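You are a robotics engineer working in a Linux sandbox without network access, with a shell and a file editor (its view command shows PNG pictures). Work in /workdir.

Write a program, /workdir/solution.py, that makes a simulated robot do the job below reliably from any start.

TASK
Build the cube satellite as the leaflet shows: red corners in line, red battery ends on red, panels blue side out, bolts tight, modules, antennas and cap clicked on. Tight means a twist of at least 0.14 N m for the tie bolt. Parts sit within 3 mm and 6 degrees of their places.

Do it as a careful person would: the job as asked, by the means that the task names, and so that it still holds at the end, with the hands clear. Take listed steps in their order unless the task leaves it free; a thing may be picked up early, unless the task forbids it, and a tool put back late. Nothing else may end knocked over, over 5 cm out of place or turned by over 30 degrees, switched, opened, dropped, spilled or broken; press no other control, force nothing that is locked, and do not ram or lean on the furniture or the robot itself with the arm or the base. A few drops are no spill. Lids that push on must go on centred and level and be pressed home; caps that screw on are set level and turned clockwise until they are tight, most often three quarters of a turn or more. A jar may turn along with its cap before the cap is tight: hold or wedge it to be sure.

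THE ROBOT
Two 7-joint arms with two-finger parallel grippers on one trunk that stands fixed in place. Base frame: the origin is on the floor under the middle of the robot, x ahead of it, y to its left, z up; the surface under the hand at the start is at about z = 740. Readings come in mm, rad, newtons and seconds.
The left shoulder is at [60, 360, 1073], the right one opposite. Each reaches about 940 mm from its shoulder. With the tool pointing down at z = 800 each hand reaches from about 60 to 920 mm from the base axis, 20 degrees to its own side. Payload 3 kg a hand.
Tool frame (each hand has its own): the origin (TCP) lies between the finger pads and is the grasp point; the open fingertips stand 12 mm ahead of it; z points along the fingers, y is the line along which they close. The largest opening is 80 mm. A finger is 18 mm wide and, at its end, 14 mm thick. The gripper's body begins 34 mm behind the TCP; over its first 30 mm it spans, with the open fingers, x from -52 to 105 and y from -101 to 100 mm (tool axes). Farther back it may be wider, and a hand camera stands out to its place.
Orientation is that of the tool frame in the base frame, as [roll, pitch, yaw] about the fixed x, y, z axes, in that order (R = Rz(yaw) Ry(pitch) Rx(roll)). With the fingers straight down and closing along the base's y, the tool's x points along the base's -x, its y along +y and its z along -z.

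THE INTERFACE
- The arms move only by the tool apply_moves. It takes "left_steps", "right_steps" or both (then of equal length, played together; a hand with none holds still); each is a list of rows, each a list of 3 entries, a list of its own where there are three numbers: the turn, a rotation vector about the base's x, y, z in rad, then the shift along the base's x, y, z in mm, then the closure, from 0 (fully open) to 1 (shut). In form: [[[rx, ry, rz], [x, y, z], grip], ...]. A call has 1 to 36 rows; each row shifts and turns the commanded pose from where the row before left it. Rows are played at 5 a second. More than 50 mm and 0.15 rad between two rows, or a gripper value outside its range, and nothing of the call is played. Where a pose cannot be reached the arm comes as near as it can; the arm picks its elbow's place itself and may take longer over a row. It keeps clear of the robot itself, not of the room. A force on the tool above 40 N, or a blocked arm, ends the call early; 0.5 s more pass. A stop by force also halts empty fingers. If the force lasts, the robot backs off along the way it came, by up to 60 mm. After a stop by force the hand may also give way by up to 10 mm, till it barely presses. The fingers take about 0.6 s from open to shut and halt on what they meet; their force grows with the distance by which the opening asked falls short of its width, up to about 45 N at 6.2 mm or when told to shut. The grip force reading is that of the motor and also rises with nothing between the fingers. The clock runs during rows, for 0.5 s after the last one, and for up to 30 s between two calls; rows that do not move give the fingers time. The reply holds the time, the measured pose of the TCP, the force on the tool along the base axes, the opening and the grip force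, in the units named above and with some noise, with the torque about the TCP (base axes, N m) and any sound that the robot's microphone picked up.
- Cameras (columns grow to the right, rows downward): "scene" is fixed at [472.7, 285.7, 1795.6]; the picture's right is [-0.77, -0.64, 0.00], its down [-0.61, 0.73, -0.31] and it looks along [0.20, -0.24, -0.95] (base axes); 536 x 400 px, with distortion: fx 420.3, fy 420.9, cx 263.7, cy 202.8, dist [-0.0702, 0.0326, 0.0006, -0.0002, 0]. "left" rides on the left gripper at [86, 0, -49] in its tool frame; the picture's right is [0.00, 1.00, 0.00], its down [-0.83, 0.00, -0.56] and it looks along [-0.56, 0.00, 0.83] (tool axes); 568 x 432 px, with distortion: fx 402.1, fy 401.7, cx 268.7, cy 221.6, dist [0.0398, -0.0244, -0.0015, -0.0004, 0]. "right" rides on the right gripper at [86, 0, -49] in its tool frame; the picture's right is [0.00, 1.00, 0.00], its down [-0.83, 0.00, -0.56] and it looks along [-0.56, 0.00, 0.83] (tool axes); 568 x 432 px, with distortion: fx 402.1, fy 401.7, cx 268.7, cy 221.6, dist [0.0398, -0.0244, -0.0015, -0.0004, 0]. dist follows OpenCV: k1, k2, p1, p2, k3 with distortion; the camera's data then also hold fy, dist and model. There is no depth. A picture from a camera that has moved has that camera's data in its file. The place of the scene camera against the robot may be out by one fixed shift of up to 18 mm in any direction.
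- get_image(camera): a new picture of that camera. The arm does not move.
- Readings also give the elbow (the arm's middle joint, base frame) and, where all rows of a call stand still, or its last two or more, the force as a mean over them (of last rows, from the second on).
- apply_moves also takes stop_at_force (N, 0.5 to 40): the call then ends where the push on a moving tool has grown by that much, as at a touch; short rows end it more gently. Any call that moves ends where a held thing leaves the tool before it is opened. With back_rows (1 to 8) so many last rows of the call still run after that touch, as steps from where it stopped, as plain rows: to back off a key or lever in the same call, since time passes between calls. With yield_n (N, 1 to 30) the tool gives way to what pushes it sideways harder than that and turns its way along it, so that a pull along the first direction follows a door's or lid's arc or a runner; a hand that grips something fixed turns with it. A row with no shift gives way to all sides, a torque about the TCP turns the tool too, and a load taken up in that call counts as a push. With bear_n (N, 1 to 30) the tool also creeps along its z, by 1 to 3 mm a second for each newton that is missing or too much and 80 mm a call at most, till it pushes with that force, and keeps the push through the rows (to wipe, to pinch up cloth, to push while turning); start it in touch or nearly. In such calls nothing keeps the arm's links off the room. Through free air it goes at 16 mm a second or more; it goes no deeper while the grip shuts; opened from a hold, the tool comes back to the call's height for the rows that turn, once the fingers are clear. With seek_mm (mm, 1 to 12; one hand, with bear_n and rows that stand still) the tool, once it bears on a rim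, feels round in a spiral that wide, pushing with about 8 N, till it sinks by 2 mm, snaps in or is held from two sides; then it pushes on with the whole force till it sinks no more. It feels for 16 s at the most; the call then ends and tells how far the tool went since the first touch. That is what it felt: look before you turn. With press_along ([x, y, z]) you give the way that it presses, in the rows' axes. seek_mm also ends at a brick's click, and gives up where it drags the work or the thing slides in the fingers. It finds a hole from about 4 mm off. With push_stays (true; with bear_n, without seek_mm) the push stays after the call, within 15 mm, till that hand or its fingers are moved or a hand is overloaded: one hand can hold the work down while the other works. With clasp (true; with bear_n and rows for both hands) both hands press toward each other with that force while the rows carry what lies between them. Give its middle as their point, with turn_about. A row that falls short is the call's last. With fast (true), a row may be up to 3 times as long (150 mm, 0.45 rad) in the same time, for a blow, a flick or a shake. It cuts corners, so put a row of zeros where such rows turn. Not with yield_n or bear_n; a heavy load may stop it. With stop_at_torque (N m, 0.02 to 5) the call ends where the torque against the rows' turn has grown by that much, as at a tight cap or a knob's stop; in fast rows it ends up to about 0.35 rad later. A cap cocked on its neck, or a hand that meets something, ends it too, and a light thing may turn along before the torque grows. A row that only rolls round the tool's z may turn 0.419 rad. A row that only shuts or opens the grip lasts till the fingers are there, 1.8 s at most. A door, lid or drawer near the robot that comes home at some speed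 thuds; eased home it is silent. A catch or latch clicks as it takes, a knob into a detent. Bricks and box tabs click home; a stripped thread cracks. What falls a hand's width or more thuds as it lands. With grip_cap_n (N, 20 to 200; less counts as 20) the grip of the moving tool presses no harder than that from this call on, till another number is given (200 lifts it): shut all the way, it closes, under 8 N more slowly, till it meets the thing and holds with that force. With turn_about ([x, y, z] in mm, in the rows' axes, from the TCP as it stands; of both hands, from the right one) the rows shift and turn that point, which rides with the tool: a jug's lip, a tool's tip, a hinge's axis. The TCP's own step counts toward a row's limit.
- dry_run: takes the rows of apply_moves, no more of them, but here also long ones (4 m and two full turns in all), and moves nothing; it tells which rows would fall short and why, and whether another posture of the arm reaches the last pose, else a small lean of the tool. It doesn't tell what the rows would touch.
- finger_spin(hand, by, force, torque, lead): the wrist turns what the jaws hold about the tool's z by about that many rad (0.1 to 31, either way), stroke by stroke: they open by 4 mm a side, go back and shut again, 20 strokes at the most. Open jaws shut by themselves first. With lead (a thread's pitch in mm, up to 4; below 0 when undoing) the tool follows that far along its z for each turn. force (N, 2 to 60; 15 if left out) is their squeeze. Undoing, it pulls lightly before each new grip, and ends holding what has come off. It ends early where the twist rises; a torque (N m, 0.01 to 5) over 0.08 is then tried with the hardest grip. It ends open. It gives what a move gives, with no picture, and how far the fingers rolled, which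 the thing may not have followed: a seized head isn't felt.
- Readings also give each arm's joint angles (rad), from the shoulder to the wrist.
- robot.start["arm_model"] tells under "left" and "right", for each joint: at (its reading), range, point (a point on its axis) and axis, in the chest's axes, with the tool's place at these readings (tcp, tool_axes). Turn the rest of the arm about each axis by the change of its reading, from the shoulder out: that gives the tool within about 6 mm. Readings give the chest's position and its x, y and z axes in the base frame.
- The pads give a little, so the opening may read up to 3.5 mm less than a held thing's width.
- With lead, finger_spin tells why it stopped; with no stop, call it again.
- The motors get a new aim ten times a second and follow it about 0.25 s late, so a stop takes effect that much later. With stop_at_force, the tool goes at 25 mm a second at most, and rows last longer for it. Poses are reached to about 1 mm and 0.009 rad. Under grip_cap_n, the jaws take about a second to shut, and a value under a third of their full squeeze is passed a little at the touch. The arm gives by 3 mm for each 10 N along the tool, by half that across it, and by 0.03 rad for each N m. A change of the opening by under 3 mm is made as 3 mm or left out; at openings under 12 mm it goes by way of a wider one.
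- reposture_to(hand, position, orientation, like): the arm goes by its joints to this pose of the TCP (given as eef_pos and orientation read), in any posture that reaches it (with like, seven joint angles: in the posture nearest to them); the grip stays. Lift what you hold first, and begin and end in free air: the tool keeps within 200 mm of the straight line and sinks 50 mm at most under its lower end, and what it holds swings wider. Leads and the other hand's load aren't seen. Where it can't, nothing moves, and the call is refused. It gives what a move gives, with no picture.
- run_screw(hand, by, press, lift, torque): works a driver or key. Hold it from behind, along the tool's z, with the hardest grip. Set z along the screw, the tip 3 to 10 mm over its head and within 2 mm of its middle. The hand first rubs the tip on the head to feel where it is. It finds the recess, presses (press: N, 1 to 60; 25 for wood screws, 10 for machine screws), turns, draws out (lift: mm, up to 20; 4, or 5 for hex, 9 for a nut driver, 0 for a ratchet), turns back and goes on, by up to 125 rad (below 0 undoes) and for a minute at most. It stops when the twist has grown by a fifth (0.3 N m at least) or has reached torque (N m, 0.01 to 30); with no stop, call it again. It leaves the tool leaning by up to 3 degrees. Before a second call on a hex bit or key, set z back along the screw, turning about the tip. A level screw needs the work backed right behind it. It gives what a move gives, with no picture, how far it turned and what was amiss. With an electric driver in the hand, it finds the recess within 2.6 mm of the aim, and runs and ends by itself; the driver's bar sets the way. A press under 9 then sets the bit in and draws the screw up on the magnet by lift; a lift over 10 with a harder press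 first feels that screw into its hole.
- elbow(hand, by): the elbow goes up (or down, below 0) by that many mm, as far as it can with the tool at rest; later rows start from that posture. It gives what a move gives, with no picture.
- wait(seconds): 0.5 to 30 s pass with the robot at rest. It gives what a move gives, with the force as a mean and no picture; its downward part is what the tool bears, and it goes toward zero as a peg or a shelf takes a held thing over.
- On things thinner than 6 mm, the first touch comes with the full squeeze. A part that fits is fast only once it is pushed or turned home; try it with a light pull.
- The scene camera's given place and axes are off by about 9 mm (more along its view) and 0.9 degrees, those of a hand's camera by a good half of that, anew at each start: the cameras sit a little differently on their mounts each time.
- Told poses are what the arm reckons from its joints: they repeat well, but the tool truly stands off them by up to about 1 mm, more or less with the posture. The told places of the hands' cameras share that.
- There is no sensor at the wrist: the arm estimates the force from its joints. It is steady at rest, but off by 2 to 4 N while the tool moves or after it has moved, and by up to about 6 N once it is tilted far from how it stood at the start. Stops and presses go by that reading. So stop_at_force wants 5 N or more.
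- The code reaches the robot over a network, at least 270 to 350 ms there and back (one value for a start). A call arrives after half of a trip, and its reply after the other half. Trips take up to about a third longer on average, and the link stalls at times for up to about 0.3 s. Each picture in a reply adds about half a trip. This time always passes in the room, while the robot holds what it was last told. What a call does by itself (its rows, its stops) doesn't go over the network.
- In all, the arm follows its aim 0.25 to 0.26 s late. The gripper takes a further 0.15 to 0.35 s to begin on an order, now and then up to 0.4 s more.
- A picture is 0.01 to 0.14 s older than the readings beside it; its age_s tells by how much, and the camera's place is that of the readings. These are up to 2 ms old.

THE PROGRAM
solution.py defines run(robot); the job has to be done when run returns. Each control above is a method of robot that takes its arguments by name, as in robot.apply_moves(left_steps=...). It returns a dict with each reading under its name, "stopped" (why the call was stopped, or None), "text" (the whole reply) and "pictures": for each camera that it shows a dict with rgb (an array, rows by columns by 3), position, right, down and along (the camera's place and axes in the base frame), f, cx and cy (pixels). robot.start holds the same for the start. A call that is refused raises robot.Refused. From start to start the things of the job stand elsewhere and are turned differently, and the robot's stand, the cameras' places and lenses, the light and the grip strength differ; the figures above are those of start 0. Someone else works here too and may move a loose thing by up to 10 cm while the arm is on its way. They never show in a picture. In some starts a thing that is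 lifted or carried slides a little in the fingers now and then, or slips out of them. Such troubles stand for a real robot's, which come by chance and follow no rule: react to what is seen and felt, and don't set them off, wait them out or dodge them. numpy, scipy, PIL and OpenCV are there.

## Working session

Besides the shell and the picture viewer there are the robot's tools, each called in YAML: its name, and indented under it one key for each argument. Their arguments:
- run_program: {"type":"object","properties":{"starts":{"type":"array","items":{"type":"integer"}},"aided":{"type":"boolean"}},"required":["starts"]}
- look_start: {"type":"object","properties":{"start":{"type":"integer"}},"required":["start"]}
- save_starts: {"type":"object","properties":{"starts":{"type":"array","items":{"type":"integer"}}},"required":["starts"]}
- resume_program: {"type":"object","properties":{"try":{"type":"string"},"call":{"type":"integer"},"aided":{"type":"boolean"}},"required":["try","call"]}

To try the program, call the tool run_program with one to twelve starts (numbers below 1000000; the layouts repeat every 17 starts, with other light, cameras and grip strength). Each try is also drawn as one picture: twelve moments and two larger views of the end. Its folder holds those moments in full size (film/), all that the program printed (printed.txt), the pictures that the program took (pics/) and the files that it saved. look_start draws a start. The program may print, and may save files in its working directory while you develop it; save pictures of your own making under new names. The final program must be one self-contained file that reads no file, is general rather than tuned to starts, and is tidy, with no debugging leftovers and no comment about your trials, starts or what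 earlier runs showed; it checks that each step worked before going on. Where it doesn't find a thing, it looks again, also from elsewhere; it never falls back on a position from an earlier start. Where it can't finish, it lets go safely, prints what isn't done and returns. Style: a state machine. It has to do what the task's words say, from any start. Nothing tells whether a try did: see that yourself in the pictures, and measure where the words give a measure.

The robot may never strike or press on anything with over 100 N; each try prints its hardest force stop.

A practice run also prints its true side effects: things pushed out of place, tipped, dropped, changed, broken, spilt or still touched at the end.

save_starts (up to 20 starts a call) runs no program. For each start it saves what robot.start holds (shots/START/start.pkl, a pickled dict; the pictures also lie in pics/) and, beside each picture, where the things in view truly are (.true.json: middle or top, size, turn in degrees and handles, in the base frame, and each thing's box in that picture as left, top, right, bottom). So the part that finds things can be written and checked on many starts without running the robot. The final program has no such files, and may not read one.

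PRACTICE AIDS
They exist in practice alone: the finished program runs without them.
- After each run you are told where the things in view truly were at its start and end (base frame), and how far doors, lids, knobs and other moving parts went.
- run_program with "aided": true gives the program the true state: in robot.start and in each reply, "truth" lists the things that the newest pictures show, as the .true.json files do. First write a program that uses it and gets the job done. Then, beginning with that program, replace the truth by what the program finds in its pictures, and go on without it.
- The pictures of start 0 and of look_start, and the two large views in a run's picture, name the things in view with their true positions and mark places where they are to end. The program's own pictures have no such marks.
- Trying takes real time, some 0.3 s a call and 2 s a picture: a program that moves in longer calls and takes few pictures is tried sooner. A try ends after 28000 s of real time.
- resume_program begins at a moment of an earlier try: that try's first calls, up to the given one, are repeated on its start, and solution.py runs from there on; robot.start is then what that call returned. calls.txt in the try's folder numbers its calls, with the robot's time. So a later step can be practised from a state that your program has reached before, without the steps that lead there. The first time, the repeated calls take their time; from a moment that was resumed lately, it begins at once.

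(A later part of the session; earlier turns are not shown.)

```bash
cd /workdir; cat src/c_vision.py; cat dev/hooks.py
```

```text
# ------------------------------------------------------------------ vision

MOUNT = pose((86, 0, -49), np.array([[0, 1, 0], [-0.8269, 0, -0.5624], [-0.5624, 0, 0.8269]]).T)
Fit = namedtuple('Fit', 'pose edges colour count')

# How freely a fit may shift (mm) and turn (rad) a thing along its frame's axes.
STANDING = (20, 20, 0.05, 0.001, 0.001, 0.5)
CLOSE_UP = (20, 20, 0.3, 0.002, 0.002, 0.5)
UNCALIBRATED = (20, 20, 6, 0.015, 0.015, 0.5)
LOOSE = (20, 20, 10, 0.2, 0.2, 0.5)
LEANING = (2, 2, 0.2, 0.05, 0.05, 0.04)
SETTLED = (2, 2, 1.5, 0.03, 0.03, 0.03)
FIXED = (1.5, 1.5, 1, 0.004, 0.004, 0.012)
GRIPPED = (1.5, 0.5, 0.2, 0.006, 0.012, 0.01)
SLID = (2, 0.5, 6, 0.006, 0.03, 0.01)
PADS = (2, 2, 2, 0.005, 0.005, 0.005)


def merit(fit):
    return (fit.edges + 0.5 * fit.colour) * min(1, fit.count / 24)


def is_sure(fit, shape):
    return merit(fit) >= shape.sure and fit.edges > 0.55 and fit.count > 0.15 * len(shape.edge)


def confirms(fit, shape, expected):
    """Whether a fit is good enough; less will do where it lies just as expected."""
    miss = norm(placed(fit.pose, shape.centre) - placed(expected, shape.centre))
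    return is_sure(fit, shape) or (merit(fit) > 0.7 and fit.edges > 0.45 and miss < 3)


@functools.lru_cache(maxsize=None)
def fingers(gap):
    """Both fingers at this opening, in the tool's frame."""
    steps = ((14, (-5, 12)), (16.4, (-9, -5)), (20, (-15, -9)), (26, (-34, -15)))
    return Body([box(8.75, (side * gap / 2, side * (gap / 2 + thickness)), z)
                 for side in (1, -1) for thickness, z in steps])


def ramp(values, middle, width):
    return np.clip((values - middle) / width + 0.5, 0, 1)


class Picture:
    """A hand camera's picture without distortion and colour cast."""

    def __init__(self, raw, hand, mount, gain, gap=None):
        self.raw, self.hand = raw, hand
        self.fingers = [] if gap is None else [(fingers(round(gap)), hand, 2)]
        self.focal = np.array([raw['f'], raw.get('fy', raw['f'])])
        self.centre = np.array([raw['cx'], raw['cy']])
        self.size = np.array(raw['rgb'].shape[1::-1])
        lens = np.diag([*self.focal, 1])
        lens[:2, 2] = self.centre
        maps = cv2.initUndistortRectifyMap(lens, np.array(raw.get('dist', np.zeros(5)), float), None,
                                           lens, tuple(map(int, self.size)), cv2.CV_32FC1)
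        self.valid = ((maps[0] > 3) & (maps[0] < self.size[0] - 4)
                      & (maps[1] > 3) & (maps[1] < self.size[1] - 4))
        rgb = cv2.remap(np.float32(raw['rgb']), *maps, cv2.INTER_CUBIC, borderMode=cv2.BORDER_REPLICATE)
        rgb = np.maximum(rgb, 0) * np.float32(gain)
        self.rgb = cv2.GaussianBlur(rgb / max(60, float(np.median(rgb[::8, ::8]))), (0, 0), 0.6)
        self.maps = {}
        self.camera = hand @ mount
        self.eye, self.axes = self.camera[:3, 3], self.camera[:3, :3]

    def project(self, points):
        local = (points - self.eye) @ self.axes
        depth = np.maximum(local[..., 2:], 1)
        return local[..., :2] / depth * self.focal + self.centre, depth[..., 0]

    def ray(self, pixel):
        return self.axes @ np.append((pixel - self.centre) / self.focal, 1)

    def sample(self, image, pixels):
        """The nearest values of an image, 0 outside the picture."""
        u = np.clip(pixels[..., 0] + 0.5, 0, self.size[0] - 1).astype(int)
        v = np.clip(pixels[..., 1] + 0.5, 0, self.size[1] - 1).astype(int)
        return image[v, u] * self.valid[v, u]

    def sees(self, points, scene):
        """Which points lie in the picture with nothing of the scene before them."""
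        shown = self.sample(self.valid, self.project(points)[0])
        for body, where, grow in self.fingers + [(*s, -0.15) for s in scene]:
            back = inv(where)
            eye, rays = placed(back, self.eye), (points - self.eye) @ where[:3, :3]
            test = shown & (norm(np.cross(unit(rays), body.centre - eye), axis=1) < body.radius + 4)
            if test.any():
                reach = 1 - 0.8 / norm(rays[test], axis=1)
                shown[test] = body.first_hit(eye, rays[test], grow) > reach
        return shown

    def hsv(self):
        return cv2.split(cv2.cvtColor(self.rgb, cv2.COLOR_RGB2HSV))

    def colour(self, name):
        """How much each pixel is of that colour, from 0 to 1."""
        if name not in self.maps:
            hue, saturation, value = self.hsv
            if name == 'dark':
                self.maps[name] = 1 - ramp(value, 0.62, 0.2)
            else:
                middle, width, least = HUES[name]
                least *= 1 - 0.45 * ramp(value, 1.45, 0.5)  # Glare bleaches a colour.
                self.maps[name] = (ramp(saturation, least, 0.15) * ramp(value, 0.12, 0.08)
                                   * (1 - ramp(abs((hue - middle + 180) % 360 - 180), width, 6)))
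        return self.maps[name]

    def flow(self, blur):
        """The smoothed direction of the edges, as the cosine and sine of twice their angle."""
        if blur not in self.maps:
            root = np.sqrt(self.rgb)
            gx, gy = cv2.Sobel(root, -1, 1, 0, scale=1 / 8), cv2.Sobel(root, -1, 0, 1, scale=1 / 8)
            xx, yy, xy = (cv2.transform(m, np.ones((1, 3))) for m in (gx * gx, gy * gy, gx * gy))
            weight = max(1, 0.6 * blur) / (xx + yy + 0.03 ** 2)
            self.maps[blur] = [cv2.GaussianBlur(m * weight, (0, 0), blur) for m in (yy - xx, -2 * xy)]
        return self.maps[blur]

    def patches(self, colour):
        """Middle and area in pixels of each patch of a colour."""
        mask = np.uint8(self.colour(colour) > 0.5)
        if colour == 'dark':
            mask = cv2.morphologyEx(mask, cv2.MORPH_OPEN, np.ones((7, 7), np.uint8))
        else:
            mask = cv2.morphologyEx(mask, cv2.MORPH_CLOSE, np.ones((7, 7), np.uint8))
        _, _, stats, middles = cv2.connectedComponentsWithStats(mask)
        return list(zip(middles[1:], stats[1:, cv2.CC_STAT_AREA]))


class Edges:
    """The picture's edges that lie across a shape's visible edge points."""

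    def __init__(self, picture, shape, where, scene, reach):
        points, along = shape.outline(where, picture.eye)
        shown = picture.sees(points, [(shape, where)] + scene)
        shown &= norm(np.cross(unit(points - picture.eye), along), axis=1) > 0.2
        self.points, along = points[shown], along[shown]
        pixels, depth = picture.project(self.points)
        tangent = unit(picture.project(self.points + 0.2 * along)[0] - pixels)
        normal = tangent[:, ::-1] * (-1, 1)
        # Pixels along the normal for each mm that a point moves.
        self.gain = np.c_[normal * picture.focal, -(normal * (pixels - picture.centre)).sum(1)]
        self.gain = self.gain / depth[:, None] @ picture.axes.T
        steps = np.arange(-reach - 1, reach + 1.1, 0.5)
        self.strength = self.offset = np.zeros((len(pixels), len(steps) - 4))
        if not len(pixels):
            return
        profile = 0
        for side in (-1.5, 0, 1.5):
            grid = np.float32((pixels + side * tangent)[:, None] + normal[:, None] * steps[:, None])
            profile += cv2.remap(picture.rgb, grid[..., 0], grid[..., 1], cv2.INTER_CUBIC,
                                 borderMode=cv2.BORDER_REPLICATE) / 3
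        slope = norm(profile[:, 2:] - profile[:, :-2], axis=2)
        before, here, after = slope[:, :-2], slope[:, 1:-1], slope[:, 2:]
        contrast = here / (0.4 + profile[:, 2:-2].mean(2))
        self.strength = np.sqrt(contrast) * ((here > before) & (here >= after) & (contrast > 0.03))
        self.offset = steps[2:-2] + 0.25 * (before - after) / np.minimum(before - 2 * here + after, -1e-9)

    def misses(self, shift, width):
        """Distance to the likeliest edge once the points have shifted, and its weight."""
        miss = self.offset - shift[:, None]
        best = (self.strength / (1 + (miss / width) ** 2)).argmax(1)
        rows = np.arange(len(best))
        miss, strength = miss[rows, best], self.strength[rows, best]
        return miss * (strength > 0), np.minimum(strength / 0.3, 1) / (1 + (miss / width) ** 2) ** 2

    def slopes(self, frame):
        """Pixels for each shift along and turn about the frame's axes."""
        axes = frame[:3, :3]
        return np.c_[self.gain @ axes, np.cross(self.points - frame[:3, 3], self.gain) @ axes]

    def matched(self):
        return ((self.strength > 0) & (abs(self.offset) < 1)).any(1)


def solve(edges, slopes, so_far, freedom, widths):
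    """The step that best lays the points on the edges, held back by freedom."""
    stiffness = 4 / np.square(freedom)
    step = np.zeros(len(freedom))
    for width in widths:
        matrix, vector = np.diag(stiffness), -stiffness * (so_far + step)
        for some, slope in zip(edges, slopes):
            miss, weight = some.misses(slope @ step, width)
            matrix += slope.T * weight @ slope
            vector += slope.T @ (weight * miss)
        step += np.linalg.solve(matrix, vector)
    return step


def judge(pictures, shape, where, scene):
    """How well the edges and the colours of a shape at this pose show in the pictures."""
    matched, shares = [], {}
    points, normals = placed(where, shape.face), shape.normal @ where[:3, :3].T
    for picture in pictures:
        matched.extend(Edges(picture, shape, where, scene, 2).matched())
        shown = (unit(picture.eye - points) * normals).sum(1) > 0.2
        shown[shown] = picture.sees(points[shown], [(shape, where)] + scene)
        pixels = picture.project(points)[0]
        for name in set(shape.face_colour[shown]):
            shares.setdefault(name, []).extend(
                picture.sample(picture.colour(name), pixels[shown & (shape.face_colour == name)]))
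    shares = [np.mean(values) for values in shares.values() if len(values) >= 4]
    return Fit(where, np.mean(matched or [0]), np.mean(shares or [0.5]), len(matched))


def refine(pictures, shape, where, scene, freedom, frame=None, reaches=(7, 4, 2), prior=None):
    """Fits a shape to the edges near a pose. The freedom counts from prior, in frame."""
    prior = where if prior is None else prior
    frame = pose(prior[:3, 3]) if frame is None else frame
    local = inv(frame) @ where @ inv(prior) @ frame
    twist = np.r_[local[:3, 3], turn_of(local[:3, :3])]
    for reach in reaches:
        edges = [Edges(picture, shape, where, scene, reach) for picture in pictures]
        pivot = shifted(frame, frame[:3, :3] @ twist[:3])
        twist += solve(edges, [some.slopes(pivot) for some in edges], twist, freedom,
                       np.geomspace(0.7 * reach, max(0.7, 0.25 * reach), 4))
        where = nudged(prior, twist, frame)
    return judge(pictures, shape, where, scene)


def rough_scores(picture, shape, poses, blur):
    """A quick measure of agreement for many poses at once."""
    local = np.float32(inv(picture.camera) @ poses)
    axes, origin = local[:, :3, :3].transpose(0, 2, 1), local[:, None, :3, 3]
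    eye = -(axes @ origin.transpose(0, 2, 1))[..., 0]

    def facing(points, normals):
        return eye @ normals.T > (points * normals).sum(1)

    def flatten(points):
        return points[..., :2] / np.maximum(points[..., 2:], 1)

    some = np.linspace(0, len(shape.edge) - 1, min(len(shape.edge), 220)).astype(int)
    points, along = np.float32(shape.edge[some]) @ axes + origin, np.float32(shape.along[some]) @ axes
    rounded = shape.side[some] != 0
    points[:, rounded] += shape.side[some][rounded, None] * unit(
        np.cross(along[:, rounded], points[:, rounded]))
    shown = facing(shape.edge[some], shape.flanks[0][some]) | facing(shape.edge[some], shape.flanks[1][some])
    flat = flatten(points)
    du, dv = (along[..., k] - flat[..., k] * along[..., 2] for k in (0, 1))
    cosine, sine = (picture.sample(m, flat * picture.focal + picture.centre) for m in picture.flow(blur))
    agreement = (cosine * (du * du - dv * dv) + sine * 2 * du * dv) / (du * du + dv * dv + 1e-6)
    score = (agreement * shown).sum(1) / (shown.sum(1) + 1)
    names = set(shape.face_colour)
    for name in names:
        some = np.flatnonzero(shape.face_colour == name)
        some = some[np.linspace(0, len(some) - 1, min(len(some), 50)).astype(int)]
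        pixels = flatten(np.float32(shape.face[some]) @ axes + origin) * picture.focal + picture.centre
        shown = facing(shape.face[some], shape.normal[some])
        share = (picture.sample(picture.colour(name), pixels) * shown).sum(1) + 0.5
        score += 0.7 * share / (shown.sum(1) + 1) / len(names)
    return score


def scattered(poses, shape, spread_by, frame, random):
    """Each pose and many at random around it, spread along and about the frame's axes."""
    poses = np.repeat(poses, 40, axis=0)
    twists = random.normal(size=(len(poses), 6)) * spread_by
    twists[::40] = 0
    if frame is None:
        pivots = poses[:, :3, :3] @ shape.centre + poses[:, :3, 3]
    else:
        twists, pivots = twists @ np.kron(np.eye(2), frame[:3, :3].T), frame[:3, 3]
    turns = turn(twists[:, 3:])
    poses[:, :3, :3] = turns @ poses[:, :3, :3]
    poses[:, :3, 3] = (turns @ (poses[:, :3, 3] - pivots)[..., None])[..., 0] + pivots + twists[:, :3]
    return poses


def best_guesses(pictures, shape, poses, spread_by, frame=None):
    """Scatters poses around the best ones, ever closer, and returns a few different ones."""
    random = np.random.default_rng(0)
    probes = shape.edge[::len(shape.edge) // 8]
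    for blur, count, scale in ((5, 12, 1), (5, 8, 0.6), (2, 8, 0.35), (2, 6, 0.2), (1, 3, 0)):
        scores = sum(rough_scores(picture, shape, poses, blur) for picture in pictures)
        marks = probes @ poses[:, :3, :3].transpose(0, 2, 1) + poses[:, None, :3, 3]
        best = []
        while len(best) < count and np.isfinite(scores).any():
            index = scores.argmax()
            best.append(poses[index])
            scores[norm(marks - marks[index], axis=2).mean(1) < 0.02 * blur * shape.radius + 1] = -np.inf
        poses = scattered(best, shape, np.multiply(spread_by, scale), frame, random)
    return best


def track(pictures, shape, where, scene, freedom, frame=None):
    """The best fit of a shape that is known to be near a pose."""
    spread_by = np.minimum(freedom, (4, 4, 4, 0.12, 0.12, 0.08))
    guesses = [where] + best_guesses(pictures, shape, np.array([where] * 6), spread_by, frame)
    return max((refine(pictures, shape, guess, scene, freedom, frame, (4, 2, 2), where)
                for guess in guesses), key=merit)


def search(pictures, shape, rests, scene, freedom=STANDING, levels=(TABLE,)):
    """Fits of a shape to each fitting patch of its key colour, the best first.

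    rests are the poses in which it may lie on one of the levels, but for place and yaw.
    """
    fits, tried = [], []
    spread_by = np.minimum(freedom, [0.07 * shape.radius + 1.5] * 2 + [3, 0.15, 0.15, 0.09])
    yaws = np.array([at(yaw=yaw) for yaw in range(0, 360, 10)])
    for picture in pictures:
        for pixel, area in picture.patches(shape.key):
            ray, poses = picture.ray(pixel), []
            for rest, anchor, level in itertools.product(rests, shape.anchors, levels):
                depth = (level + placed(rest, anchor)[2] - picture.eye[2]) / min(ray[2], -1e-3)
                if 40 < depth < 700 and 0.2 < area * depth ** 2 / picture.focal.prod() / shape.area < 3:
                    spot = picture.eye + depth * ray
                    turned = yaws @ rest
                    turned[:, :3, 3] = spot - turned[:, :3, :3] @ anchor
                    poses.extend(turned)
            if not poses or any(norm(spot - other) < 8 for other in tried):
                continue
            tried.append(spot)
            fit = max((refine(pictures, shape, guess, scene, freedom)
                       for guess in best_guesses(pictures, shape, np.array(poses), spread_by)), key=merit)
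            if fit.edges > 0.35:
                fits.append(max(fit, track(pictures, shape, fit.pose, scene, freedom), key=merit))
    return sorted(fits, key=merit, reverse=True)


def calibrate(sightings, jig):
    """The camera's true mount and the jig's pose.

    A sighting is a shape, its pose before the camera, and the hand's pose; None for what rides on the hand.
    """
    def unpack(x):
        return MOUNT @ pose(x[:3], turn(x[3:6] / 500)), jig @ at(*x[6:])

    def misses(x):
        mount, where = unpack(x)
        result = [x / (10, 10, 10, 10, 10, 10, 99, 99, 0.3, 99)]
        for shape, seen, hand in sightings:
            expected = inv(mount) if hand is None else inv(hand @ mount) @ where
            a, b = placed(seen, shape.marks), placed(expected, shape.marks)
            result.append((unit(a) - unit(b)).ravel() * (1500 if hand is None else 600))
        return np.concatenate(result)

    return unpack(least_squares(misses, np.zeros(10), loss='soft_l1').x)


# ---- development hooks
import pickle, time, traceback, sys
np.set_printoptions(precision=2, suppress=True, linewidth=220)
OUT = open(DEV.get('out', 'out.txt'), 'w'); T00 = time.time(); NOW = dict(t=0, call=0, truth=[], job=None); FITS = []; LOOKS = []
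def P(*a): print(*a, file=OUT, flush=True)
def ps(T): return 'None' if T is None else '(%.1f %.1f %.1f y%.1f t%.1f)' % (*T[:3, 3], yaw_of(T), tilt_of(T))
def hs(T): return '(%.1f %.1f %.1f y%.0f l%.0f)' % (*T[:3, 3], np.degrees(np.arctan2(-T[1, 0] - T[0, 1], T[1, 1] - T[0, 0])), (180 - tilt_of(T)) * -np.sign(T[2, 0] * -1 or 1))
def name_of(shape):
    w = NOW['job'].world
    for t in w.things:
        if t.shape is shape: return t.name
        if getattr(t, 'full', None) is shape: return t.name + '+'
class Spy:
    def __init__(s, robot): s.robot, s.start, s.Refused = robot, robot.start, robot.Refused
    def __getattr__(s, name):
        def f(**kw):
            NOW['call'] += 1
            r = getattr(s.robot, name)(**kw)
            NOW['t'] = r.get('time', NOW['t']) or NOW['t']
            t = r.get('truth')
            if t: NOW['truth'] = t.get('things', []) if isinstance(t, dict) else t
            extra = [l[:150] for l in r['text'].split('\n') if not l.startswith(('left_', 'right_', 'time', 'chest')) and 'joints allow' not in l and l.strip()]
            if name in ('apply_moves', 'finger_spin'):
                h = kw.get('hand') or ('left' if 'left_steps' in kw else 'right')
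                T = pose(r[h + '_eef_pos'] + NOW['job'].hands.arms[h == 'right'].bias, Rotation.from_euler('xyz', r[h + '_orientation']).as_matrix())
                P('      #%d %s n%d%s %s gap %.1f gf %.0f F %s' % (NOW['call'], h[0], len(kw.get(h + '_steps', [])), ' f%g' % kw['stop_at_force'] if 'stop_at_force' in kw else '', hs(T), r[h + '_finger_gap'], r[h + '_gripper_force'], np.round(r[h + '_contact_force']).astype(int).tolist()), *extra)
            elif name == 'dry_run' and 'every row' not in r['text']: P('      #%d dry' % NOW['call'], r['text'][:200])
            return r
        return f
_look = Arm.look
def look(s):
    p = _look(s); p.info = dict(call=NOW['call'], side=s.side, hand=p.hand, gain=s.gain, gap=s.gap)
    LOOKS.append(dict(p.info, camera=p.camera)); P('      #%d look %s %s' % (NOW['call'], s.side[0], hs(p.hand))); return p
Arm.look = look
DEPTH = [0]
def logged(name):
    inner = globals()[name]
    def f(pictures, shape, where, scene, *a, **kw):
        DEPTH[0] += 1; t = time.process_time()
        try: r = inner(pictures, shape, where, scene, *a, **kw)
        finally: DEPTH[0] -= 1
        if not DEPTH[0] and pictures:
            fits = r if name == 'search' else [r]
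            if name != 'refine' or DEV.get('refine'):
                for g in fits[:2]: P('    [%d] %s %s %s e%.2f c%.2f n%d%s %.1fs' % (len(FITS), name, name_of(shape), ps(g.pose), g.edges, g.colour, g.count, '' if name == 'search' else ' d%s' % (g.pose[:3, 3] - where[:3, 3]).round(1), time.process_time() - t))
            FITS.append(dict(f=name, pics=[dict(getattr(p, 'info', {}), camera=p.camera) for p in pictures], shape=name_of(shape), where=where, scene=[(name_of(s), T) for s, T in scene], a=a, kw=kw, fits=[tuple(g) for g in fits[:3]]))
        return r
    globals()[name] = f
for _n in ('track', 'search', 'refine'): logged(_n)
_step = Job.step
def step(s, state):
    P('%s t%.0f cpu%.0f rt%.0f tries %g' % (state.__name__.upper(), NOW['t'], time.process_time(), time.time() - T00, s.tries), s.part.name if s.part else '')
    before = s.mishap; nxt = _step(s, state); n = state.__name__
    if s.mishap is not before: P('  !! MISHAP', type(s.mishap).__name__, s.mishap); NOW.setdefault('mishaps', []).append('%s:%s' % (s.part.name if s.part else '', str(s.mishap)[:45]))
    if n == 'calibrate':
        for a in s.hands.arms: P('  mount', a.side, a.mount[:3, 3] - MOUNT[:3, 3], 1000 * turn_of(MOUNT[:3, :3].T @ a.mount[:3, :3]), 'jig', ps(s.world.jig.pose), 'bias', a.bias)
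    if n == 'survey':
        for t in s.world.things: P('  ', t.name, ps(t.pose))
        if DEV.get('only'):
            s.todo = [p for i, p in enumerate(s.world.places) if i in DEV['only']]
            if DEV.get('rehost'): DEV['rehost'](s)
    if nxt == s.approach: m = s.move; P('  plan', s.part.name, ps(s.part.pose), m.arm.side, 'cost %.1f' % m.cost, 'w', m.grip.width, 'pick', hs(m.hand), 'put', hs(m.place.above(m.place.release) @ m.spin @ inv(s.part.pose) @ m.hand), 'to', ps(m.place.pose), 'FINAL' if m.place in s.todo else 'RELAY')
    if n in ('pick', 'align') and s.held is not None: P('  held', ps(s.arm.pose @ s.held), 'in hand', (s.held @ np.append(s.part.shape.centre, 1))[:3], 'feeler', s.feeler)
    if n == 'lower' and s.held is not None:
        P('  lowered', 'BLOCKED' if nxt != s.release else 'in', 'h %.1f' % (s.arm.pose[2, 3] - s.hand_at(0)[2, 3]))
        if nxt != s.release: NOW['blocked'] = NOW.get('blocked', []) + [s.part.name.split()[0]]
    if n in ('check', 'locate', 'tighten') and s.part.pose is not None:
        pl = s.part.place or (s.move.place if s.move else None)
        P('  rests', ps(s.part.pose), *(('vs seat', *[np.round(v, 1) for v in s.part.kind.apart(s.part.pose, pl.pose)]) if pl else ()), 'fast', s.part.fast)
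    if n in ('approach', 'align', 'check', 'locate') and s.part.last_seen is not None:
        c = s.part.last_seen if s.held is None else placed(s.arm.pose @ s.held, s.part.shape.centre)
        l = [t for t in NOW['truth'] if s.part.name.split()[0] in t['name']]
        if l: t = min(l, key=lambda t: norm(t['centre'] - c)); P('  truth', t['centre'], t['yaw'], t['tilt'], 'mine', c.round(1))
    if n in ('choose', 'finish') and DEV.get('save', True): pickle.dump(FITS, open('fits.pkl', 'wb'))
    if DEV.get('after'): nxt = DEV['after'](s, n, nxt)
    return nxt
Job.step = step
def run(robot):
    job = NOW['job'] = Job(Spy(robot))
    try: job.run()
    except Exception: P(traceback.format_exc()); print('CRASH', traceback.format_exc()[-300:])
    if DEV.get('save', True): pickle.dump(FITS, open('fits.pkl', 'wb'))
    if DEV.get('save', True): pickle.dump(dict(looks=LOOKS, things=[(t.name, t.pose) for t in job.world.things]), open('looks.pkl', 'wb'))
    print('t%.0f rt%.0f' % (NOW['t'], time.time() - T00), 'blocked', ','.join(NOW.get('blocked', [])), '| mishaps', NOW.get('mishaps'))
```

```bash
cd /workdir; cat src/a_geometry.py src/b_shapes.py; cat dev/mock.py dev/r.py
```

```text
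"""Builds the cube satellite of the leaflet with two arms and their cameras.

Every thing is a shape of boxes and cylinders. The shapes are fitted to the
pictures, on the table and in the fingers, and grips and ways are planned
against them. The state machine at the end takes each part through
find, pick, carry, set, secure and check. Lengths are in mm.
"""
import functools
import itertools
from collections import namedtuple

import cv2
import numpy as np
from numpy.linalg import inv, norm
from scipy.ndimage import maximum_filter1d
from scipy.optimize import least_squares
from scipy.spatial.transform import Rotation

# ---------------------------------------------------------------- geometry

X, Y, UP = np.eye(3)
TABLE = 740.0


def turn(vector):
    return Rotation.from_rotvec(vector).as_matrix()


def turn_of(matrix):
    return Rotation.from_matrix(matrix).as_rotvec()


def pose(point=(0, 0, 0), axes=np.eye(3)):
    result = np.eye(4)
    result[:3, :3], result[:3, 3] = axes, point
    return result


def at(x=0.0, y=0.0, z=0.0, yaw=0.0, pitch=0.0, roll=0.0):
    """A pose from a place and three angles in degrees."""
    angles = Rotation.from_euler('xyz', (roll, pitch, yaw), degrees=True)
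    return pose((x, y, z), angles.as_matrix())


def tool(x=0.0, y=0.0, z=0.0, yaw=0.0, lean=0.0):
    """Fingers down. Yaw 0 has the camera behind; a lean raises the camera."""
    return at(x, y, z, yaw, 180 + lean)


def shifted(where, by):
    result = np.array(where)
    result[..., :3, 3] += by
    return result


def placed(where, points):
    return np.asarray(points) @ where[:3, :3].T + where[:3, 3]


def unit(vectors):
    return vectors / (norm(vectors, axis=-1, keepdims=True) + 1e-9)


def nudged(where, twist, frame):
    """The pose after a small shift and turn given in another frame."""
    return frame @ pose(twist[:3], turn(twist[3:])) @ inv(frame) @ where


def apart(a, b):
    """Distance and angle in degrees between two poses."""
    return (norm(a[:3, 3] - b[:3, 3]),
            np.degrees(norm(turn_of(a[:3, :3].T @ b[:3, :3]))))


def halfway(a, b):
    return pose((a[:3, 3] + b[:3, 3]) / 2, a[:3, :3] @ turn(turn_of(a[:3, :3].T @ b[:3, :3]) / 2))


def tilt_of(where):
    return np.degrees(np.arccos(np.clip(where[..., 2, 2], -1, 1)))


def yaw_of(where):
    return np.degrees(np.arctan2(where[1, 0], where[0, 0]))


# ------------------------------------------------------------------ shapes

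Solid = namedtuple('Solid', 'middle half is_round colour')
PAINT = 0.3


def box(x, y, z, colour='grey'):
    """Each size is a pair of bounds, or one number for plus and minus it."""
    bounds = np.array([(-s, s) if np.isscalar(s) else sorted(s) for s in (x, y, z)])
    return Solid(bounds.mean(1), (bounds[:, 1] - bounds[:, 0]) / 2, False, colour)


def rod(x, y, radius, z, colour='grey'):
    return box((x - radius, x + radius), (y - radius, y + radius), z, colour)._replace(is_round=True)


def coat(level):
    """The bounds of paint on a face."""
    return level - np.sign(level) * PAINT, level + np.sign(level) * 0.02


def moved(solids, by):
    return [solid._replace(middle=solid.middle + by) for solid in solids]


def spread(half, spacing):
    count = max(1, round(2 * half / spacing))
    return (2 * np.arange(count) + 1 - count) * half / count


def edges_of(solid, spacing):
    """Yields point, direction, the two faces' normals and a sideways radius."""
    middle, half = solid.middle, solid.half
    if solid.is_round:
        for angle in spread(np.pi, min(0.7, spacing / half[0])):
            out = np.array([np.cos(angle), np.sin(angle), 0])
            for end in (UP, -UP):
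                yield middle + out * half[0] + end * half[2], np.cross(UP, out), end, out, 0
        for z, side in itertools.product(spread(half[2], spacing), (1, -1)):
            if half[2] > 1:
                yield middle + UP * z, UP, X, -X, side * half[0]
        return
    for k, a, b in itertools.product(range(3), (1, -1), (1, -1)):
        along, one, other = np.roll(np.eye(3), -k, axis=0)
        for s in spread(half[k], spacing) if half[k] > 0.9 else ():
            yield middle + along * s + (a * one + b * other) * half, along, a * one, b * other, 0


def faces_of(solid, spacing):
    """Yields point and normal."""
    middle, half = solid.middle, solid.half
    if solid.is_round:
        for angle, z in itertools.product(spread(np.pi, min(1, spacing / half[0])),
                                          spread(half[2], spacing)):
            out = np.array([np.cos(angle), np.sin(angle), 0])
            if half[2] > 1:
                yield middle + out * half[0] + UP * z, out
    for k, sign in itertools.product([2] if solid.is_round else range(3), (1, -1)):
        out, one, other = np.roll(np.eye(3), -k, axis=0)
        for a, b in itertools.product(spread(half @ one, spacing), spread(half @ other, spacing)):
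            fits = np.hypot(a, b) < 0.85 * half[0] if solid.is_round else True
            if fits and min(half @ one, half @ other) > 0.7:
                yield middle + sign * out * half + a * one + b * other, sign * out


class Body:
    """Solids that rays can meet."""

    def __init__(self, solids):
        self.solids = solids
        self.middle, self.half, self.is_round, self.colour = map(np.array, zip(*solids))
        low, high = (self.middle - self.half).min(0), (self.middle + self.half).max(0)
        self.centre, self.radius = (low + high) / 2, norm(high - low) / 2

    def first_hit(self, origins, rays, grow=0.0):
        """For each ray, at how many of its lengths its line enters a solid."""
        rays = np.atleast_2d(rays) + 1e-7
        origins = np.atleast_2d(origins)
        half = np.maximum(self.half + np.reshape(grow, (-1, 1)), 0)
        start = [origins[:, k, None] - self.middle[:, k] for k in range(3)]
        near, far = -np.inf, np.inf
        for k in range(3):
            middle, width = -start[k] / rays[:, k, None], half[:, k] / abs(rays[:, k, None])
            near, far = np.maximum(near, middle - width), np.minimum(far, middle + width)
        k = self.is_round
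        if k.any():
            x, y, dx, dy = start[0][:, k], start[1][:, k], rays[:, :1], rays[:, 1:2]
            a, b = dx * dx + dy * dy, x * dx + y * dy
            root = np.sqrt(np.maximum(b * b - a * (x * x + y * y - half[k, 0] ** 2), 0))
            near[:, k] = np.maximum(near[:, k], (-b - root) / a)
            far[:, k] = np.minimum(far[:, k], (-b + root) / a)
        return np.where(near < far, near, np.inf).min(1)

    def lowest(self, where):
        """The height of the body's lowest point at a pose."""
        rise = abs(where[2, :3])
        round_drop = self.half[:, 2] * rise[2] + self.half[:, 0] * norm(rise[:2])
        return (placed(where, self.middle)[:, 2] - np.where(self.is_round, round_drop, self.half @ rise)).min()

    def colour_at(self, points):
        """The colour of the last solid around each point; '' in the air."""
        offset = abs(points[:, None] - self.middle)
        inside = (offset < self.half).all(2)
        inside &= ~self.is_round | (norm(offset[..., :2], axis=2) < self.half[:, 0])
        last = len(self.solids) - 1 - inside[:, ::-1].argmax(1)
        return np.where(inside.any(1), self.colour[last], '')


class Shape(Body):
    """A body with points along its edges and on its faces.

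    A search starts from patches of the key colour, of about the given area,
    that show at one of the anchors. A fit with the merit sure counts as found.
    """

    def __init__(self, solids, spacing, key=None, area=0, anchors=((0, 0, 0),), sure=1.0):
        super().__init__(solids)
        self.key, self.area, self.anchors, self.sure = key, area, np.array(anchors, float), sure
        rows = [row for solid in solids for row in edges_of(solid, spacing)]
        point, along, one, other, side = map(np.array, zip(*rows))
        air, left, right, core = (self.colour_at(point + 0.1 * (a * one + b * other))
                                  for a, b in ((1, 1), (1, -1), (-1, 1), (-1, -1)))
        smooth = ((air == left) & (right == core)) | ((air == right) & (left == core))
        keep = (((air == '') | (left == '') | (right == '')) & ~smooth) | (side != 0)
        self.edge, self.along, self.side = point[keep], along[keep], side[keep]
        self.flanks = one[keep], other[keep]
        rows = [row for solid in solids for row in faces_of(solid, 1.6 * spacing)]
        point, normal = map(np.array, zip(*rows))
        keep = self.colour_at(point + 0.1 * normal) == ''
        self.skin = np.vstack([self.edge[self.side == 0], point[keep]])
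        colour = self.colour_at(point - 0.1 * normal)
        keep &= np.isin(colour, list(HUES) + ['dark'])
        self.face, self.normal, self.face_colour = point[keep], normal[keep], colour[keep]

    def outline(self, where, eye):
        """Edge points and their directions as seen from eye."""
        points, along = placed(where, self.edge), self.along @ where[:3, :3].T
        return points + self.side[:, None] * unit(np.cross(along, eye - points)), along


# Hue in degrees, its tolerance and the least saturation of each colour.
HUES = {'red': (353, 17, 0.35), 'orange': (19, 10, 0.5), 'yellow': (45, 15, 0.4),
        'green': (140, 28, 0.27), 'teal': (184, 17, 0.35), 'blue': (219, 16, 0.42),
        'purple': (268, 21, 0.3)}
CORNERS = [(1, 1), (1, -1), (-1, -1), (-1, 1)]
STOREY, SLOT, HOLE, PEG = 28.0, 46.4, 43.0, 37.0


def plate(height):
    """The square plate with four holes and a red corner, as on the jig and the top."""
    red = [box(x, y, (0, height + 0.02), 'red') for x, y in (
        ((-50.02, -39), (22, 39)), ((-39, -24), (26, 50.02)))]
    holes = [rod(HOLE * a, HOLE * b, 2.6, coat(height), 'dark') for a, b in CORNERS]
    return [box(50, 50, (0, height))] + red + holes


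def deck(colour):
    solids = [box(44.5, 36, (1, 2.6), colour), box(36, 44.5, (1, 2.6), colour)]
    for a, b in CORNERS:
        paint = 'red' if (a, b) == (-1, 1) else 'grey'
        solids += [box((36 * a, 50 * a), (36 * b, 50 * b), (0, STOREY), paint),
                   rod(HOLE * a, HOLE * b, 2.85, coat(STOREY), 'dark')]
        for low, high in ((48, 50), (42.5, 44.7)):
            solids += [box((33 * a, 36 * a), (low * b, high * b), (0, STOREY), paint),
                       box((low * a, high * a), (33 * b, 36 * b), (0, STOREY), paint)]
    for y in (39, -39):
        solids += [rod(8, y, 4.5, (2, STOREY), 'brass'), rod(8, y, 2, (STOREY, 32))]
    return solids


def filled(holder, part, slots, area):
    """The shape of a holder with a part in each slot, in the parts' axes."""
    axes = slots[0][:3, :3]
    points = [slot[:3, 3] @ axes for slot in slots]
    solids = [solid._replace(middle=solid.middle @ axes, half=abs(solid.half @ axes)) for solid in holder.solids]
    solids += [solid for point in points for solid in moved(part.solids, point)]
    return Shape(solids, 4, part.key, area, points + part.anchors[0], 1.1)


def battery_deck():
    solids = deck('yellow') + [box(5.9, 20, (2, 24), 'dark')]
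    for a in (1, -1):
        solids += [box((20.5 * a, 38.5 * a), (-33, -8.7), coat(2.6), 'red'),
                   box((24 * a, 35 * a), (-35.5, -33.5), (2, 16), 'red'),
                   box((24 * a, 35 * a), (33.5, 35.5), (2, 16))]
        solids += [box((x * a - 1, x * a + 1), (y - 3.3, y + 3.3), (2, 11), 'dark')
                   for x in (19.3, 39.7) for y in (24, -24)]
    return Shape(solids, 4, 'yellow', 5000)


def socket_deck(colour):
    rim = [box((-37.35, -34.6), 18.35, (2, 9)), box((-17.4, -14.65), 18.35, (2, 9)),
           box((-37.35, -14.65), (15.6, 18.35), (2, 9)), box((-37.35, -14.65), (-18.35, -15.6), (2, 9))]
    return Shape(deck(colour) + rim + [box((2, 22), 18, (2, 23))], 4, colour, 5000)


def module(colour):
    solids = [box(8, 15, (0.4, 20.4), colour), box(5, 11, (20.1, 20.7), 'dark')]
    return Shape(solids, 2, colour, 700, [(0, 0, 10)])


BOLT_SOLIDS = [rod(0, 0, 2.5, (0, 100)), rod(0, 0, 9.7, (99.8, 111.5), 'dark')]
ANTENNA_SOLIDS = [rod(0, 0, 6.7, (1, 21), 'yellow'), rod(0, 0, 5, (0, 24), 'yellow'),
                  rod(0, 0, 2, (24, 76.5), 'dark')]
PANEL_SOLIDS = [box(1, 35.2, (2.5, 80.3)), box(1, 32.8, (0, 82.8)),
                box(coat(-1), 32, (4, 79), 'gold'), box(coat(-1.02), 27.7, (7.6, 39.9), 'dark'),
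                box(coat(-1.02), 27.7, (42.8, 75.2), 'dark')]
BOLT_SLOTS = [at(0, y, 4) for y in (66, 22, -22, -66)]
ANTENNA_SLOTS = [at(0, y, 4) for y in (20, -20)]
PANEL_SLOTS = [at(x, y, 4) for x in (-24, 24) for y in (46, -46)]
CELL_SLOTS = [at(x, 0, 15, roll=90) for x in (-21, 21)]


class Catalogue:
    """The shapes of the parts and their holders."""

    def __init__(self):
        self.jig = Shape(
            [box(69.8, 77.6, (-22, -11), 'dark'), box(13.8, 69.5, (-12, -3.4))] + moved(plate(12), -12 * UP),
            4, 'red', 500, [(-34, 35, 0)])
        self.jig.marks = [(50 * a, 50 * b, 0) for a, b in CORNERS]
        self.pads = Shape([box((8.5, 8.75), (40 * side, 49.35 * side), (-5.5, 9.7), 'dark') for side in (1, -1)], 0.7)
        self.pads.marks = [(8.75, 49.35 * side, 9.7) for side in (1, -1)]
        self.yellow = battery_deck()
        self.green, self.blue = socket_deck('green'), socket_deck('blue')
        self.top = Shape(
            plate(6) + [rod(0, 0, 11.8, (6, 20.8), 'dark')]
            + [rod(x, 0, 3, (6, 13.3), 'yellow') for x in (PEG, -PEG)]
            + [rod(8, y, 2.45, coat(6), 'dark') for y in (39, -39)], 3, 'red', 500, [(-34, 35, 6)])
        self.orange, self.purple = module('orange'), module('purple')
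        self.cell = Shape([rod(0, 0, 9, (-32.2, 20), 'teal'), rod(0, 0, 9, (20, 31.5), 'red')],
                          2.5, 'teal', 950, [(0, 0, -6)])
        self.cap = Shape([rod(0, 0, 14.5, (0, 16), 'red')], 2, 'red', 850, [(0, 0, 8)], 1.15)
        self.bolt = Shape(BOLT_SOLIDS, 2.5, 'dark', 400, [(0, 0, 106)])
        self.antenna = Shape(ANTENNA_SOLIDS, 2, 'yellow', 250, [(0, 0, 12)])
        self.panel = Shape(PANEL_SOLIDS, 3, 'dark', 3000, [(0, 0, 41.5)])
        self.cradle = Shape([box(38, 36, (0, 4.5))] + [
            box((x - 1.5, x + 1.5), (y - 2.5, y + 2.5), (4, 12))
            for x in (-32, -10, 10, 32) for y in (21, -21)], 4)
        self.bolt_block = Shape([box(14, 82, (0, 44.4))], 5)
        self.antenna_stand = Shape([box(14, 34, (0, 4.5))], 3)
        self.panel_rack = Shape([box(35, 90, (0, 4))] + [
            solid for slot in PANEL_SLOTS for solid in moved(
                [box(5.3, 40, (0, 16)), box(1.5, 36.5, coat(16), 'slot')], slot[:3, 3])], 5)


"""mock.py layout [slip] [seed] [only]: kinematic stand-in for the robot"""
import os; os.environ['OMP_NUM_THREADS']=os.environ['OPENBLAS_NUM_THREADS']='1'
exec(open('/workdir/dev/t.py').read()); cv2.setNumThreads(1)
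RGB=dict(grey=(150,150,155),red=(190,40,45),dark=(40,40,45),yellow=(205,165,25),green=(35,120,70),blue=(35,80,180),orange=(220,95,30),purple=(105,55,160),teal=(30,140,145),brass=(170,140,70),gold=(170,150,90),slot=(80,80,85))
def render(scene,cam,f=402.,size=(568,432),c=(268.7,221.6)):
    u,v=np.meshgrid(np.arange(size[0],dtype='f4'),np.arange(size[1],dtype='f4'))
    rays=np.dstack([(u-c[0])/f,(v-c[1])/f,np.ones_like(u)])@np.float32(cam[:3,:3].T); eye=cam[:3,3]
    depth=(TABLE-eye[2])/np.minimum(rays[...,2],-1e-3); img=np.empty(u.shape+(3,),'f4'); img[:]=(150,143,133)
    light=unit(np.array([.35,.5,.8])); cs=np.array(list(itertools.product((-1,1),repeat=3)))
    for body,T in scene:
        e=placed(inv(T),eye); L=np.float32(light@T[:3,:3])
        for s in body.solids:
            q=(placed(T,s.middle+cs*s.half)-eye)@cam[:3,:3]
            if q[:,2].max()<5: continue
            p=q[:,:2]/np.maximum(q[:,2:],5)*f+c; lo=np.clip(p.min(0),0,size).astype(int); hi=np.clip(p.max(0)+2,0,size).astype(int)
            if (hi<=lo).any(): continue
            sl=np.s_[lo[1]:hi[1],lo[0]:hi[0]]; d=rays[sl]@np.float32(T[:3,:3])+1e-7; o=np.float32(e-s.middle); h=np.float32(s.half)
            m=-o/d; w=h/abs(d); n3=m-w; near=n3.max(2); far=(m+w).min(2); k=n3.argmax(2); sh=-np.sign(np.take_along_axis(d,k[...,None],2)[...,0])*L[k]
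            if s.is_round:
                a=d[...,0]**2+d[...,1]**2; b=o[0]*d[...,0]+o[1]*d[...,1]; r=np.sqrt(np.maximum(b*b-a*(o[0]**2+o[1]**2-h[0]**2),0)); t=(-b-r)/a
                side=t>n3[...,2]; near=np.maximum(n3[...,2],t); far=np.minimum((m+w)[...,2],(-b+r)/a)
                sh=np.where(side,((o[0]+t*d[...,0])*L[0]+(o[1]+t*d[...,1])*L[1])/h[0],-np.sign(d[...,2])*L[2])
            hit=(near<far)&(near>0)&(near<depth[sl]+.004); depth[sl][hit]=near[hit]; img[sl][hit]=(.85+.35*sh[hit,None])*RGB[str(s.colour)]
    return np.uint8(np.clip(cv2.GaussianBlur(img,(0,0),.6)+np.random.normal(0,1.5,img.shape),0,255))
def flat(p,G,s,h):
    if p.name=='panel' and abs(G[1,0])>.9:
        G=pose(axes=turn(np.cross(G[:3,0],Y*np.sign(G[1,0]))))@G; G[1,3]=0; s.gap[h]=1.5
    return G
class Mock:
    class Refused(Exception): pass
    def __init__(s,layout,slip,seed):
        s.rng=rng=np.random.default_rng(seed); s.slip=slip; s.w=w=World(); w.surveyed=True; s.t=0; s.notes=[]
        st=pickle.load(open(f'/workdir/shots/{layout}/start.pkl','rb')); d=json.load(open(f'/workdir/shots/{layout}/pics/000_scene.true.json')); d=d if isinstance(d,list) else d['things']
        w.jig.pose=at(770,100,762)
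        for h,p in zip(w.holders,((630,-70),(730,-115),(730,-265),(844,-170))):
            h.pose=at(*p,740)
            for part,slot in zip([q for q in w.parts if q.kind is h.holds],h.slots): part.pose=slot[0].pose@(at(pitch=rng.uniform(-3,3)) if part.name=='panel' else at(pitch=rng.uniform(-1,1),roll=rng.uniform(-1,1)) if part.name!='cell' else at())
        for p in w.parts:
            if p.pose is None and p.name!='cap': t=[t for t in d if t['name'].startswith(p.name[:3])][0]; p.pose=at(*t['centre'][:2],740,t['yaw']+90)
        cap=[p for p in w.parts if p.name=='cap'][0]; cap.pose=at(*[(725,-366),(656,-253),(670,-266),(641,-314),(611,-331),(597,-253),(618,-268),(634,-310),(650,-272),(635,-349),(588,-210),(705,-329),(571,-251),(665,-321),(622,-170),(694,-336),(732,-358)][layout],740)
        s.T={};s.gap={};s.held={};s.mount={};s.sh={}
        for h in ('left','right'):
            s.T[h]=pose(st[h+'_eef_pos'],Rotation.from_euler('xyz',st[h+'_orientation']).as_matrix()); s.gap[h]=80.; s.held[h]=None
            s.mount[h]=MOUNT@pose(rng.normal(0,1,3)*(2.5,2.5,5),turn(rng.normal(0,.006,3)))
        s.start=dict(s.reply(),arm_model=st['arm_model'],pictures={h:s.pic(h) for h in s.T}); s.start['chest position']=st['chest position']
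        s.arms={h:Arm(s,h) for h in s.T}; s.fuse=None; s.meddle=[p for p in w.parts if p.name in('yellow deck','blue deck','orange module','cap','top plate') and rng.random()<slip]
        s.places=w.places+[p for h in w.holders for sl in h.slots for p in sl]; s.g=None
        for p in w.parts: p.turns=0
    def reply(s,stopped=None,text=''):
        r=dict(stopped=stopped,text=(stopped or '')+'\n'+text,time=round(s.t,1))
        for h in s.T: r.update({h+'_eef_pos':s.T[h][:3,3].round(1).tolist(),h+'_orientation':Rotation.from_matrix(s.T[h][:3,:3]).as_euler('xyz').round(3).tolist(),h+'_finger_gap':s.gap[h],h+'_gripper_force':0,h+'_contact_force':[0,0,0]})
        return r
    def pic(s,h):
        scene=s.w.scene()+[(Body([q for k in (1,-1) for g in [s.gap[h]/2] for q in (box(8.75,(k*g,k*(g+9.35)),(-5.5,9.7),'dark'),box(8.7,(k*(g+9.35),k*(g+14)),(-34,9.5)),box(8.7,(k*g,k*(g+9.35)),(-34,-5.5)))]),s.T[h])]+[(v[0].shape,s.T[k]@v[1]) for k,v in s.held.items() if v]
        c=s.T[h]@MOUNT; return dict(rgb=render(scene,s.T[h]@s.mount[h]),position=c[:3,3],right=c[:3,0],down=c[:3,1],along=c[:3,2],f=402.,cx=268.7,cy=221.6)
    def get_image(s,camera):
        s.t+=.5; p=s.pic(camera); np.savez_compressed(f"{DIR}/{NOW['call']:03d}_{camera}",**p) if os.environ.get('PICS') else 0
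        return dict(s.reply(),pictures={camera:p},truth=[dict(name=p.name,centre=placed(p.pose,p.shape.centre).round(1),yaw=round(yaw_of(p.pose),1),tilt=round(float(tilt_of(p.pose)),1)) for p in s.w.parts if p.pose is not None]+[dict(name=v[0].name,centre=placed(s.T[k]@v[1],v[0].shape.centre).round(1),yaw=0,tilt=0) for k,v in s.held.items() if v])
    def dry_run(s,**kw): return dict(text='every row is in reach')
    def note(s,m): s.notes.append(m); P('   @@',m)
    def slot_of(s,part,T):
        for pl in s.places:
            if pl.kind is part.kind and pl.host.pose is not None and (pl.host.kind is None or pl.host.place):
                d=T[:3,3]-pl.pose[:3,3]; tol={'cell':2.6,'bolt':1.3,'panel':1.4}.get(part.name,.8)+(1.5 if pl not in s.w.places else 0)
                if norm(d[:2])<tol+(2 if d[2]<pl.mouth-3 else 0) and part.kind.apart(T,pl.pose)[1]<5 and d[2]<pl.mouth+8: return pl
    def ground(s):
        if s.g is None: s.g=s.w.ground()
        return s.g
    def drop(s,h,tumble):
        part,G=s.held[h]; T=s.T[h]@G; s.held[h]=None; pl=s.slot_of(part,T); g=s.ground()
        if pl:
            part.pose=shifted(min(pl.pose@part.kind.spins,key=lambda q:apart(q,T)[1]),UP*(2 if part.kind.clicks and not part.fast and pl in s.w.places else 0)+np.r_[s.rng.normal(0,.15,2),0]); part.place=pl if pl in s.w.places else None
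        else:
            rests=part.kind.rests; rests=[r for r in rests if abs(r[2,2])<.5] if part.name in('bolt','antenna') else [part.kind.lying(at(pitch=90))] if part.name=='panel' else rests
            c=placed(T,part.shape.centre)
            if tumble and len(rests)>1: R=at(yaw=s.rng.uniform(0,360))@rests[s.rng.integers(len(rests))]; c[:2]+=s.rng.normal(0,10,2)
            else: R=min((at(yaw=y)@r@sp for r in rests for sp in part.kind.spins for y in range(0,360,3)),key=lambda q:apart(q,T)[1])
            R=shifted(R,c-placed(R,part.shape.centre)); part.pose=shifted(R,UP*g.lift(part.shape,R,0))
            if tumble and part.shape.lowest(part.pose)>TABLE+1 and s.rng.random()<.7: s.shove(part,40); part.pose=part.kind.lying(part.pose,TABLE)
            s.note('%s lies at %s'%(part.name,ps(part.pose)))
        s.g=None
    def shove(s,part,r):
        g=s.w.ground(part)
        for k in range(500):
            T=part.kind.lying(shifted(part.pose,turn(UP*s.rng.uniform(0,7))@X*(r+k/4)),TABLE)
            if g.lift(part.shape,T,12)<12.1 and 570<T[0,3]<900: part.pose=T; s.g=None; return
    def jaws(s,h,want):
        if s.held[h]:
            if want>s.gap[h]+1: s.drop(h,False); s.gap[h]=want
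            return
        if want<s.gap[h]-1:
            for p in s.w.parts:
                if p.pose is None or norm(p.pose[:3,3]-s.T[h][:3,3])>130: continue
                q=placed(inv(s.T[h])@p.pose,p.shape.skin); q=q[(abs(q[:,0])<8.75)&(q[:,2]<12)&(q[:,2]>-5)&(abs(q[:,1])<s.gap[h]/2)]
                if len(q) and np.ptp(q[:,1])>want:
                    G=shifted(inv(s.T[h])@p.pose,-Y*(q[:,1].max()+q[:,1].min())/2); s.gap[h]=float(np.ptp(q[:,1])-.5); G=flat(p,G,s,h); s.held[h]=(p,G); p.pose=p.place=None; p.fast=False; s.g=None
                    s.fuse=int(s.rng.integers(4,25)) if s.rng.random()<s.slip and p.name not in('panel','bolt','antenna') else None; return
        s.gap[h]=want
    def apply_moves(s,left_steps=None,right_steps=None,stop_at_force=None):
        h='left' if left_steps else 'right'; rows=left_steps or right_steps; s.t+=.85; text=''; hit=False
        assert 1<=len(rows)<=36
        for r,d,g in rows:
            assert norm(d)<=50 and norm(r)<=.15 and 0<=g<=1,(r,d,g)
            s.t+=max(.2,norm(d)/25 if stop_at_force else 0); s.jaws(h,80*(1-g)); T=pose(s.T[h][:3,3]+d,turn(r)@s.T[h][:3,:3])
            if s.arms[h].slack(T)<0: s.note('short of reach %.0f'%s.arms[h].slack(T))
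            for p in list(s.meddle):
                if p.pose is not None and norm(p.pose[:3,3]-T[:3,3])<120: s.meddle.remove(p); s.shove(p,s.rng.uniform(60,100)); s.note('moved '+p.name)
            need=s.ground().hand_lift(T,s.gap[h],0,0)
            if s.held[h]:
                p,G=s.held[h]; pl=s.slot_of(p,T@G); firm=(stop_at_force or 0)>15
                own=pl.pose[2,3]+(2 if p.kind.clicks and not(firm or p.fast) and pl in s.w.places else 0)-(T@G)[2,3] if pl else s.ground().lift(p.shape,T@G,0)
                if pl and firm and own>-.5 and p.kind.clicks and not p.fast: p.fast=True; text+='heard: snap\n'
                need=max(need,own)
            elif (stop_at_force or 0)>15 and need>0:
                for p in s.w.parts:
                    if p.place and p.kind.clicks and not p.fast and norm(p.pose[:2,3]-T[:2,3])<16: p.fast=True; p.pose=shifted(p.pose,-2*UP); s.g=None; text+='heard: snap\n'; need-=2
            if need>.3 and d[2]<0 and stop_at_force: s.T[h]=shifted(T,UP*need); return s.reply('the force on the tool changed',text)
            if need>.6 and not hit and not(d[2]>0 and norm(d[:2])<.3) and norm(d)>.5: hit=True; s.note('COLLISION %.1f at %s'%(need,hs(T)))
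            s.T[h]=T
            if s.held[h] and s.fuse is not None:
                s.fuse-=1
                if s.fuse<0: s.note('slip'); s.drop(h,True); s.gap[h]=0; return s.reply('the held thing left the tool',text)
        return s.reply(None,text)
    def finger_spin(s,hand,by,force,torque,lead):
        s.t+=30
        for p in s.w.parts:
            if p.name=='bolt' and p.place and norm(placed(p.pose,(0,0,105))-placed(s.T[hand],(0,0,8)))<4:
                d=min(by,31-p.turns); p.turns+=d; p.pose=shifted(p.pose,-UP*d/6.28); s.T[hand]=shifted(s.T[hand],-UP*d/6.28); s.g=None; s.gap[hand]=27.; p.fast=p.turns>=31
                return s.reply(None,'the twist at the wrist rose to the torque asked for' if p.fast else '')
        s.note('spin on nothing'); return s.reply()
if __name__=='__main__':
    a=sys.argv[1:]+[None]*4; layout,slip,seed=int(a[0]),float(a[1] or 0),int(a[2] or a[0])
    DIR=f'/workdir/tmp/mock/{layout}_{seed}'; os.makedirs(DIR,exist_ok=True); os.chdir(DIR)
    DEV=eval(a[3] or '{}'); exec(open('/workdir/dev/hooks.py').read())
    m=Mock(layout,slip,seed); run(m)
    print(layout,seed,'undone',[p.name for p in m.w.parts if not p.place or (p.kind.clicks or p.name=='bolt') and not p.fast],m.notes)
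exec(open('/workdir/dev/t.py').read())
@functools.lru_cache(None)
def files_of(run):
    calls=[int(l.split()[0][1:]) for l in open(f'/workdir/runs/{run}/out.txt') if ' look ' in l and l.strip().startswith('#')]
    return dict(zip(calls,[f[:-4] for f in sorted(glob.glob(f'/workdir/runs/{run}/pics/*.png'),key=lambda f:int(os.path.basename(f).split('_')[0])) if '/000_' not in f]))
def raw_of(run,call,side=None):
    f=files_of(run)[call]
    raw=json.load(open(f+'.json')); raw['rgb']=cv2.imread(f+'.png')[:,:,::-1]; return raw
def pic_of(run,info):
    return Picture(raw_of(run,info['call']),info['hand'],inv(info['hand'])@info['camera'],info['gain'],info['gap'])
def fits_of(run): return pickle.load(open(f'/workdir/runs/{run}/fits.pkl','rb'))
W=World()
def shape_of(name):
    for t in W.things:
        if t.name==name: return t.shape
        if t.name+'+'==name: return t.full
```

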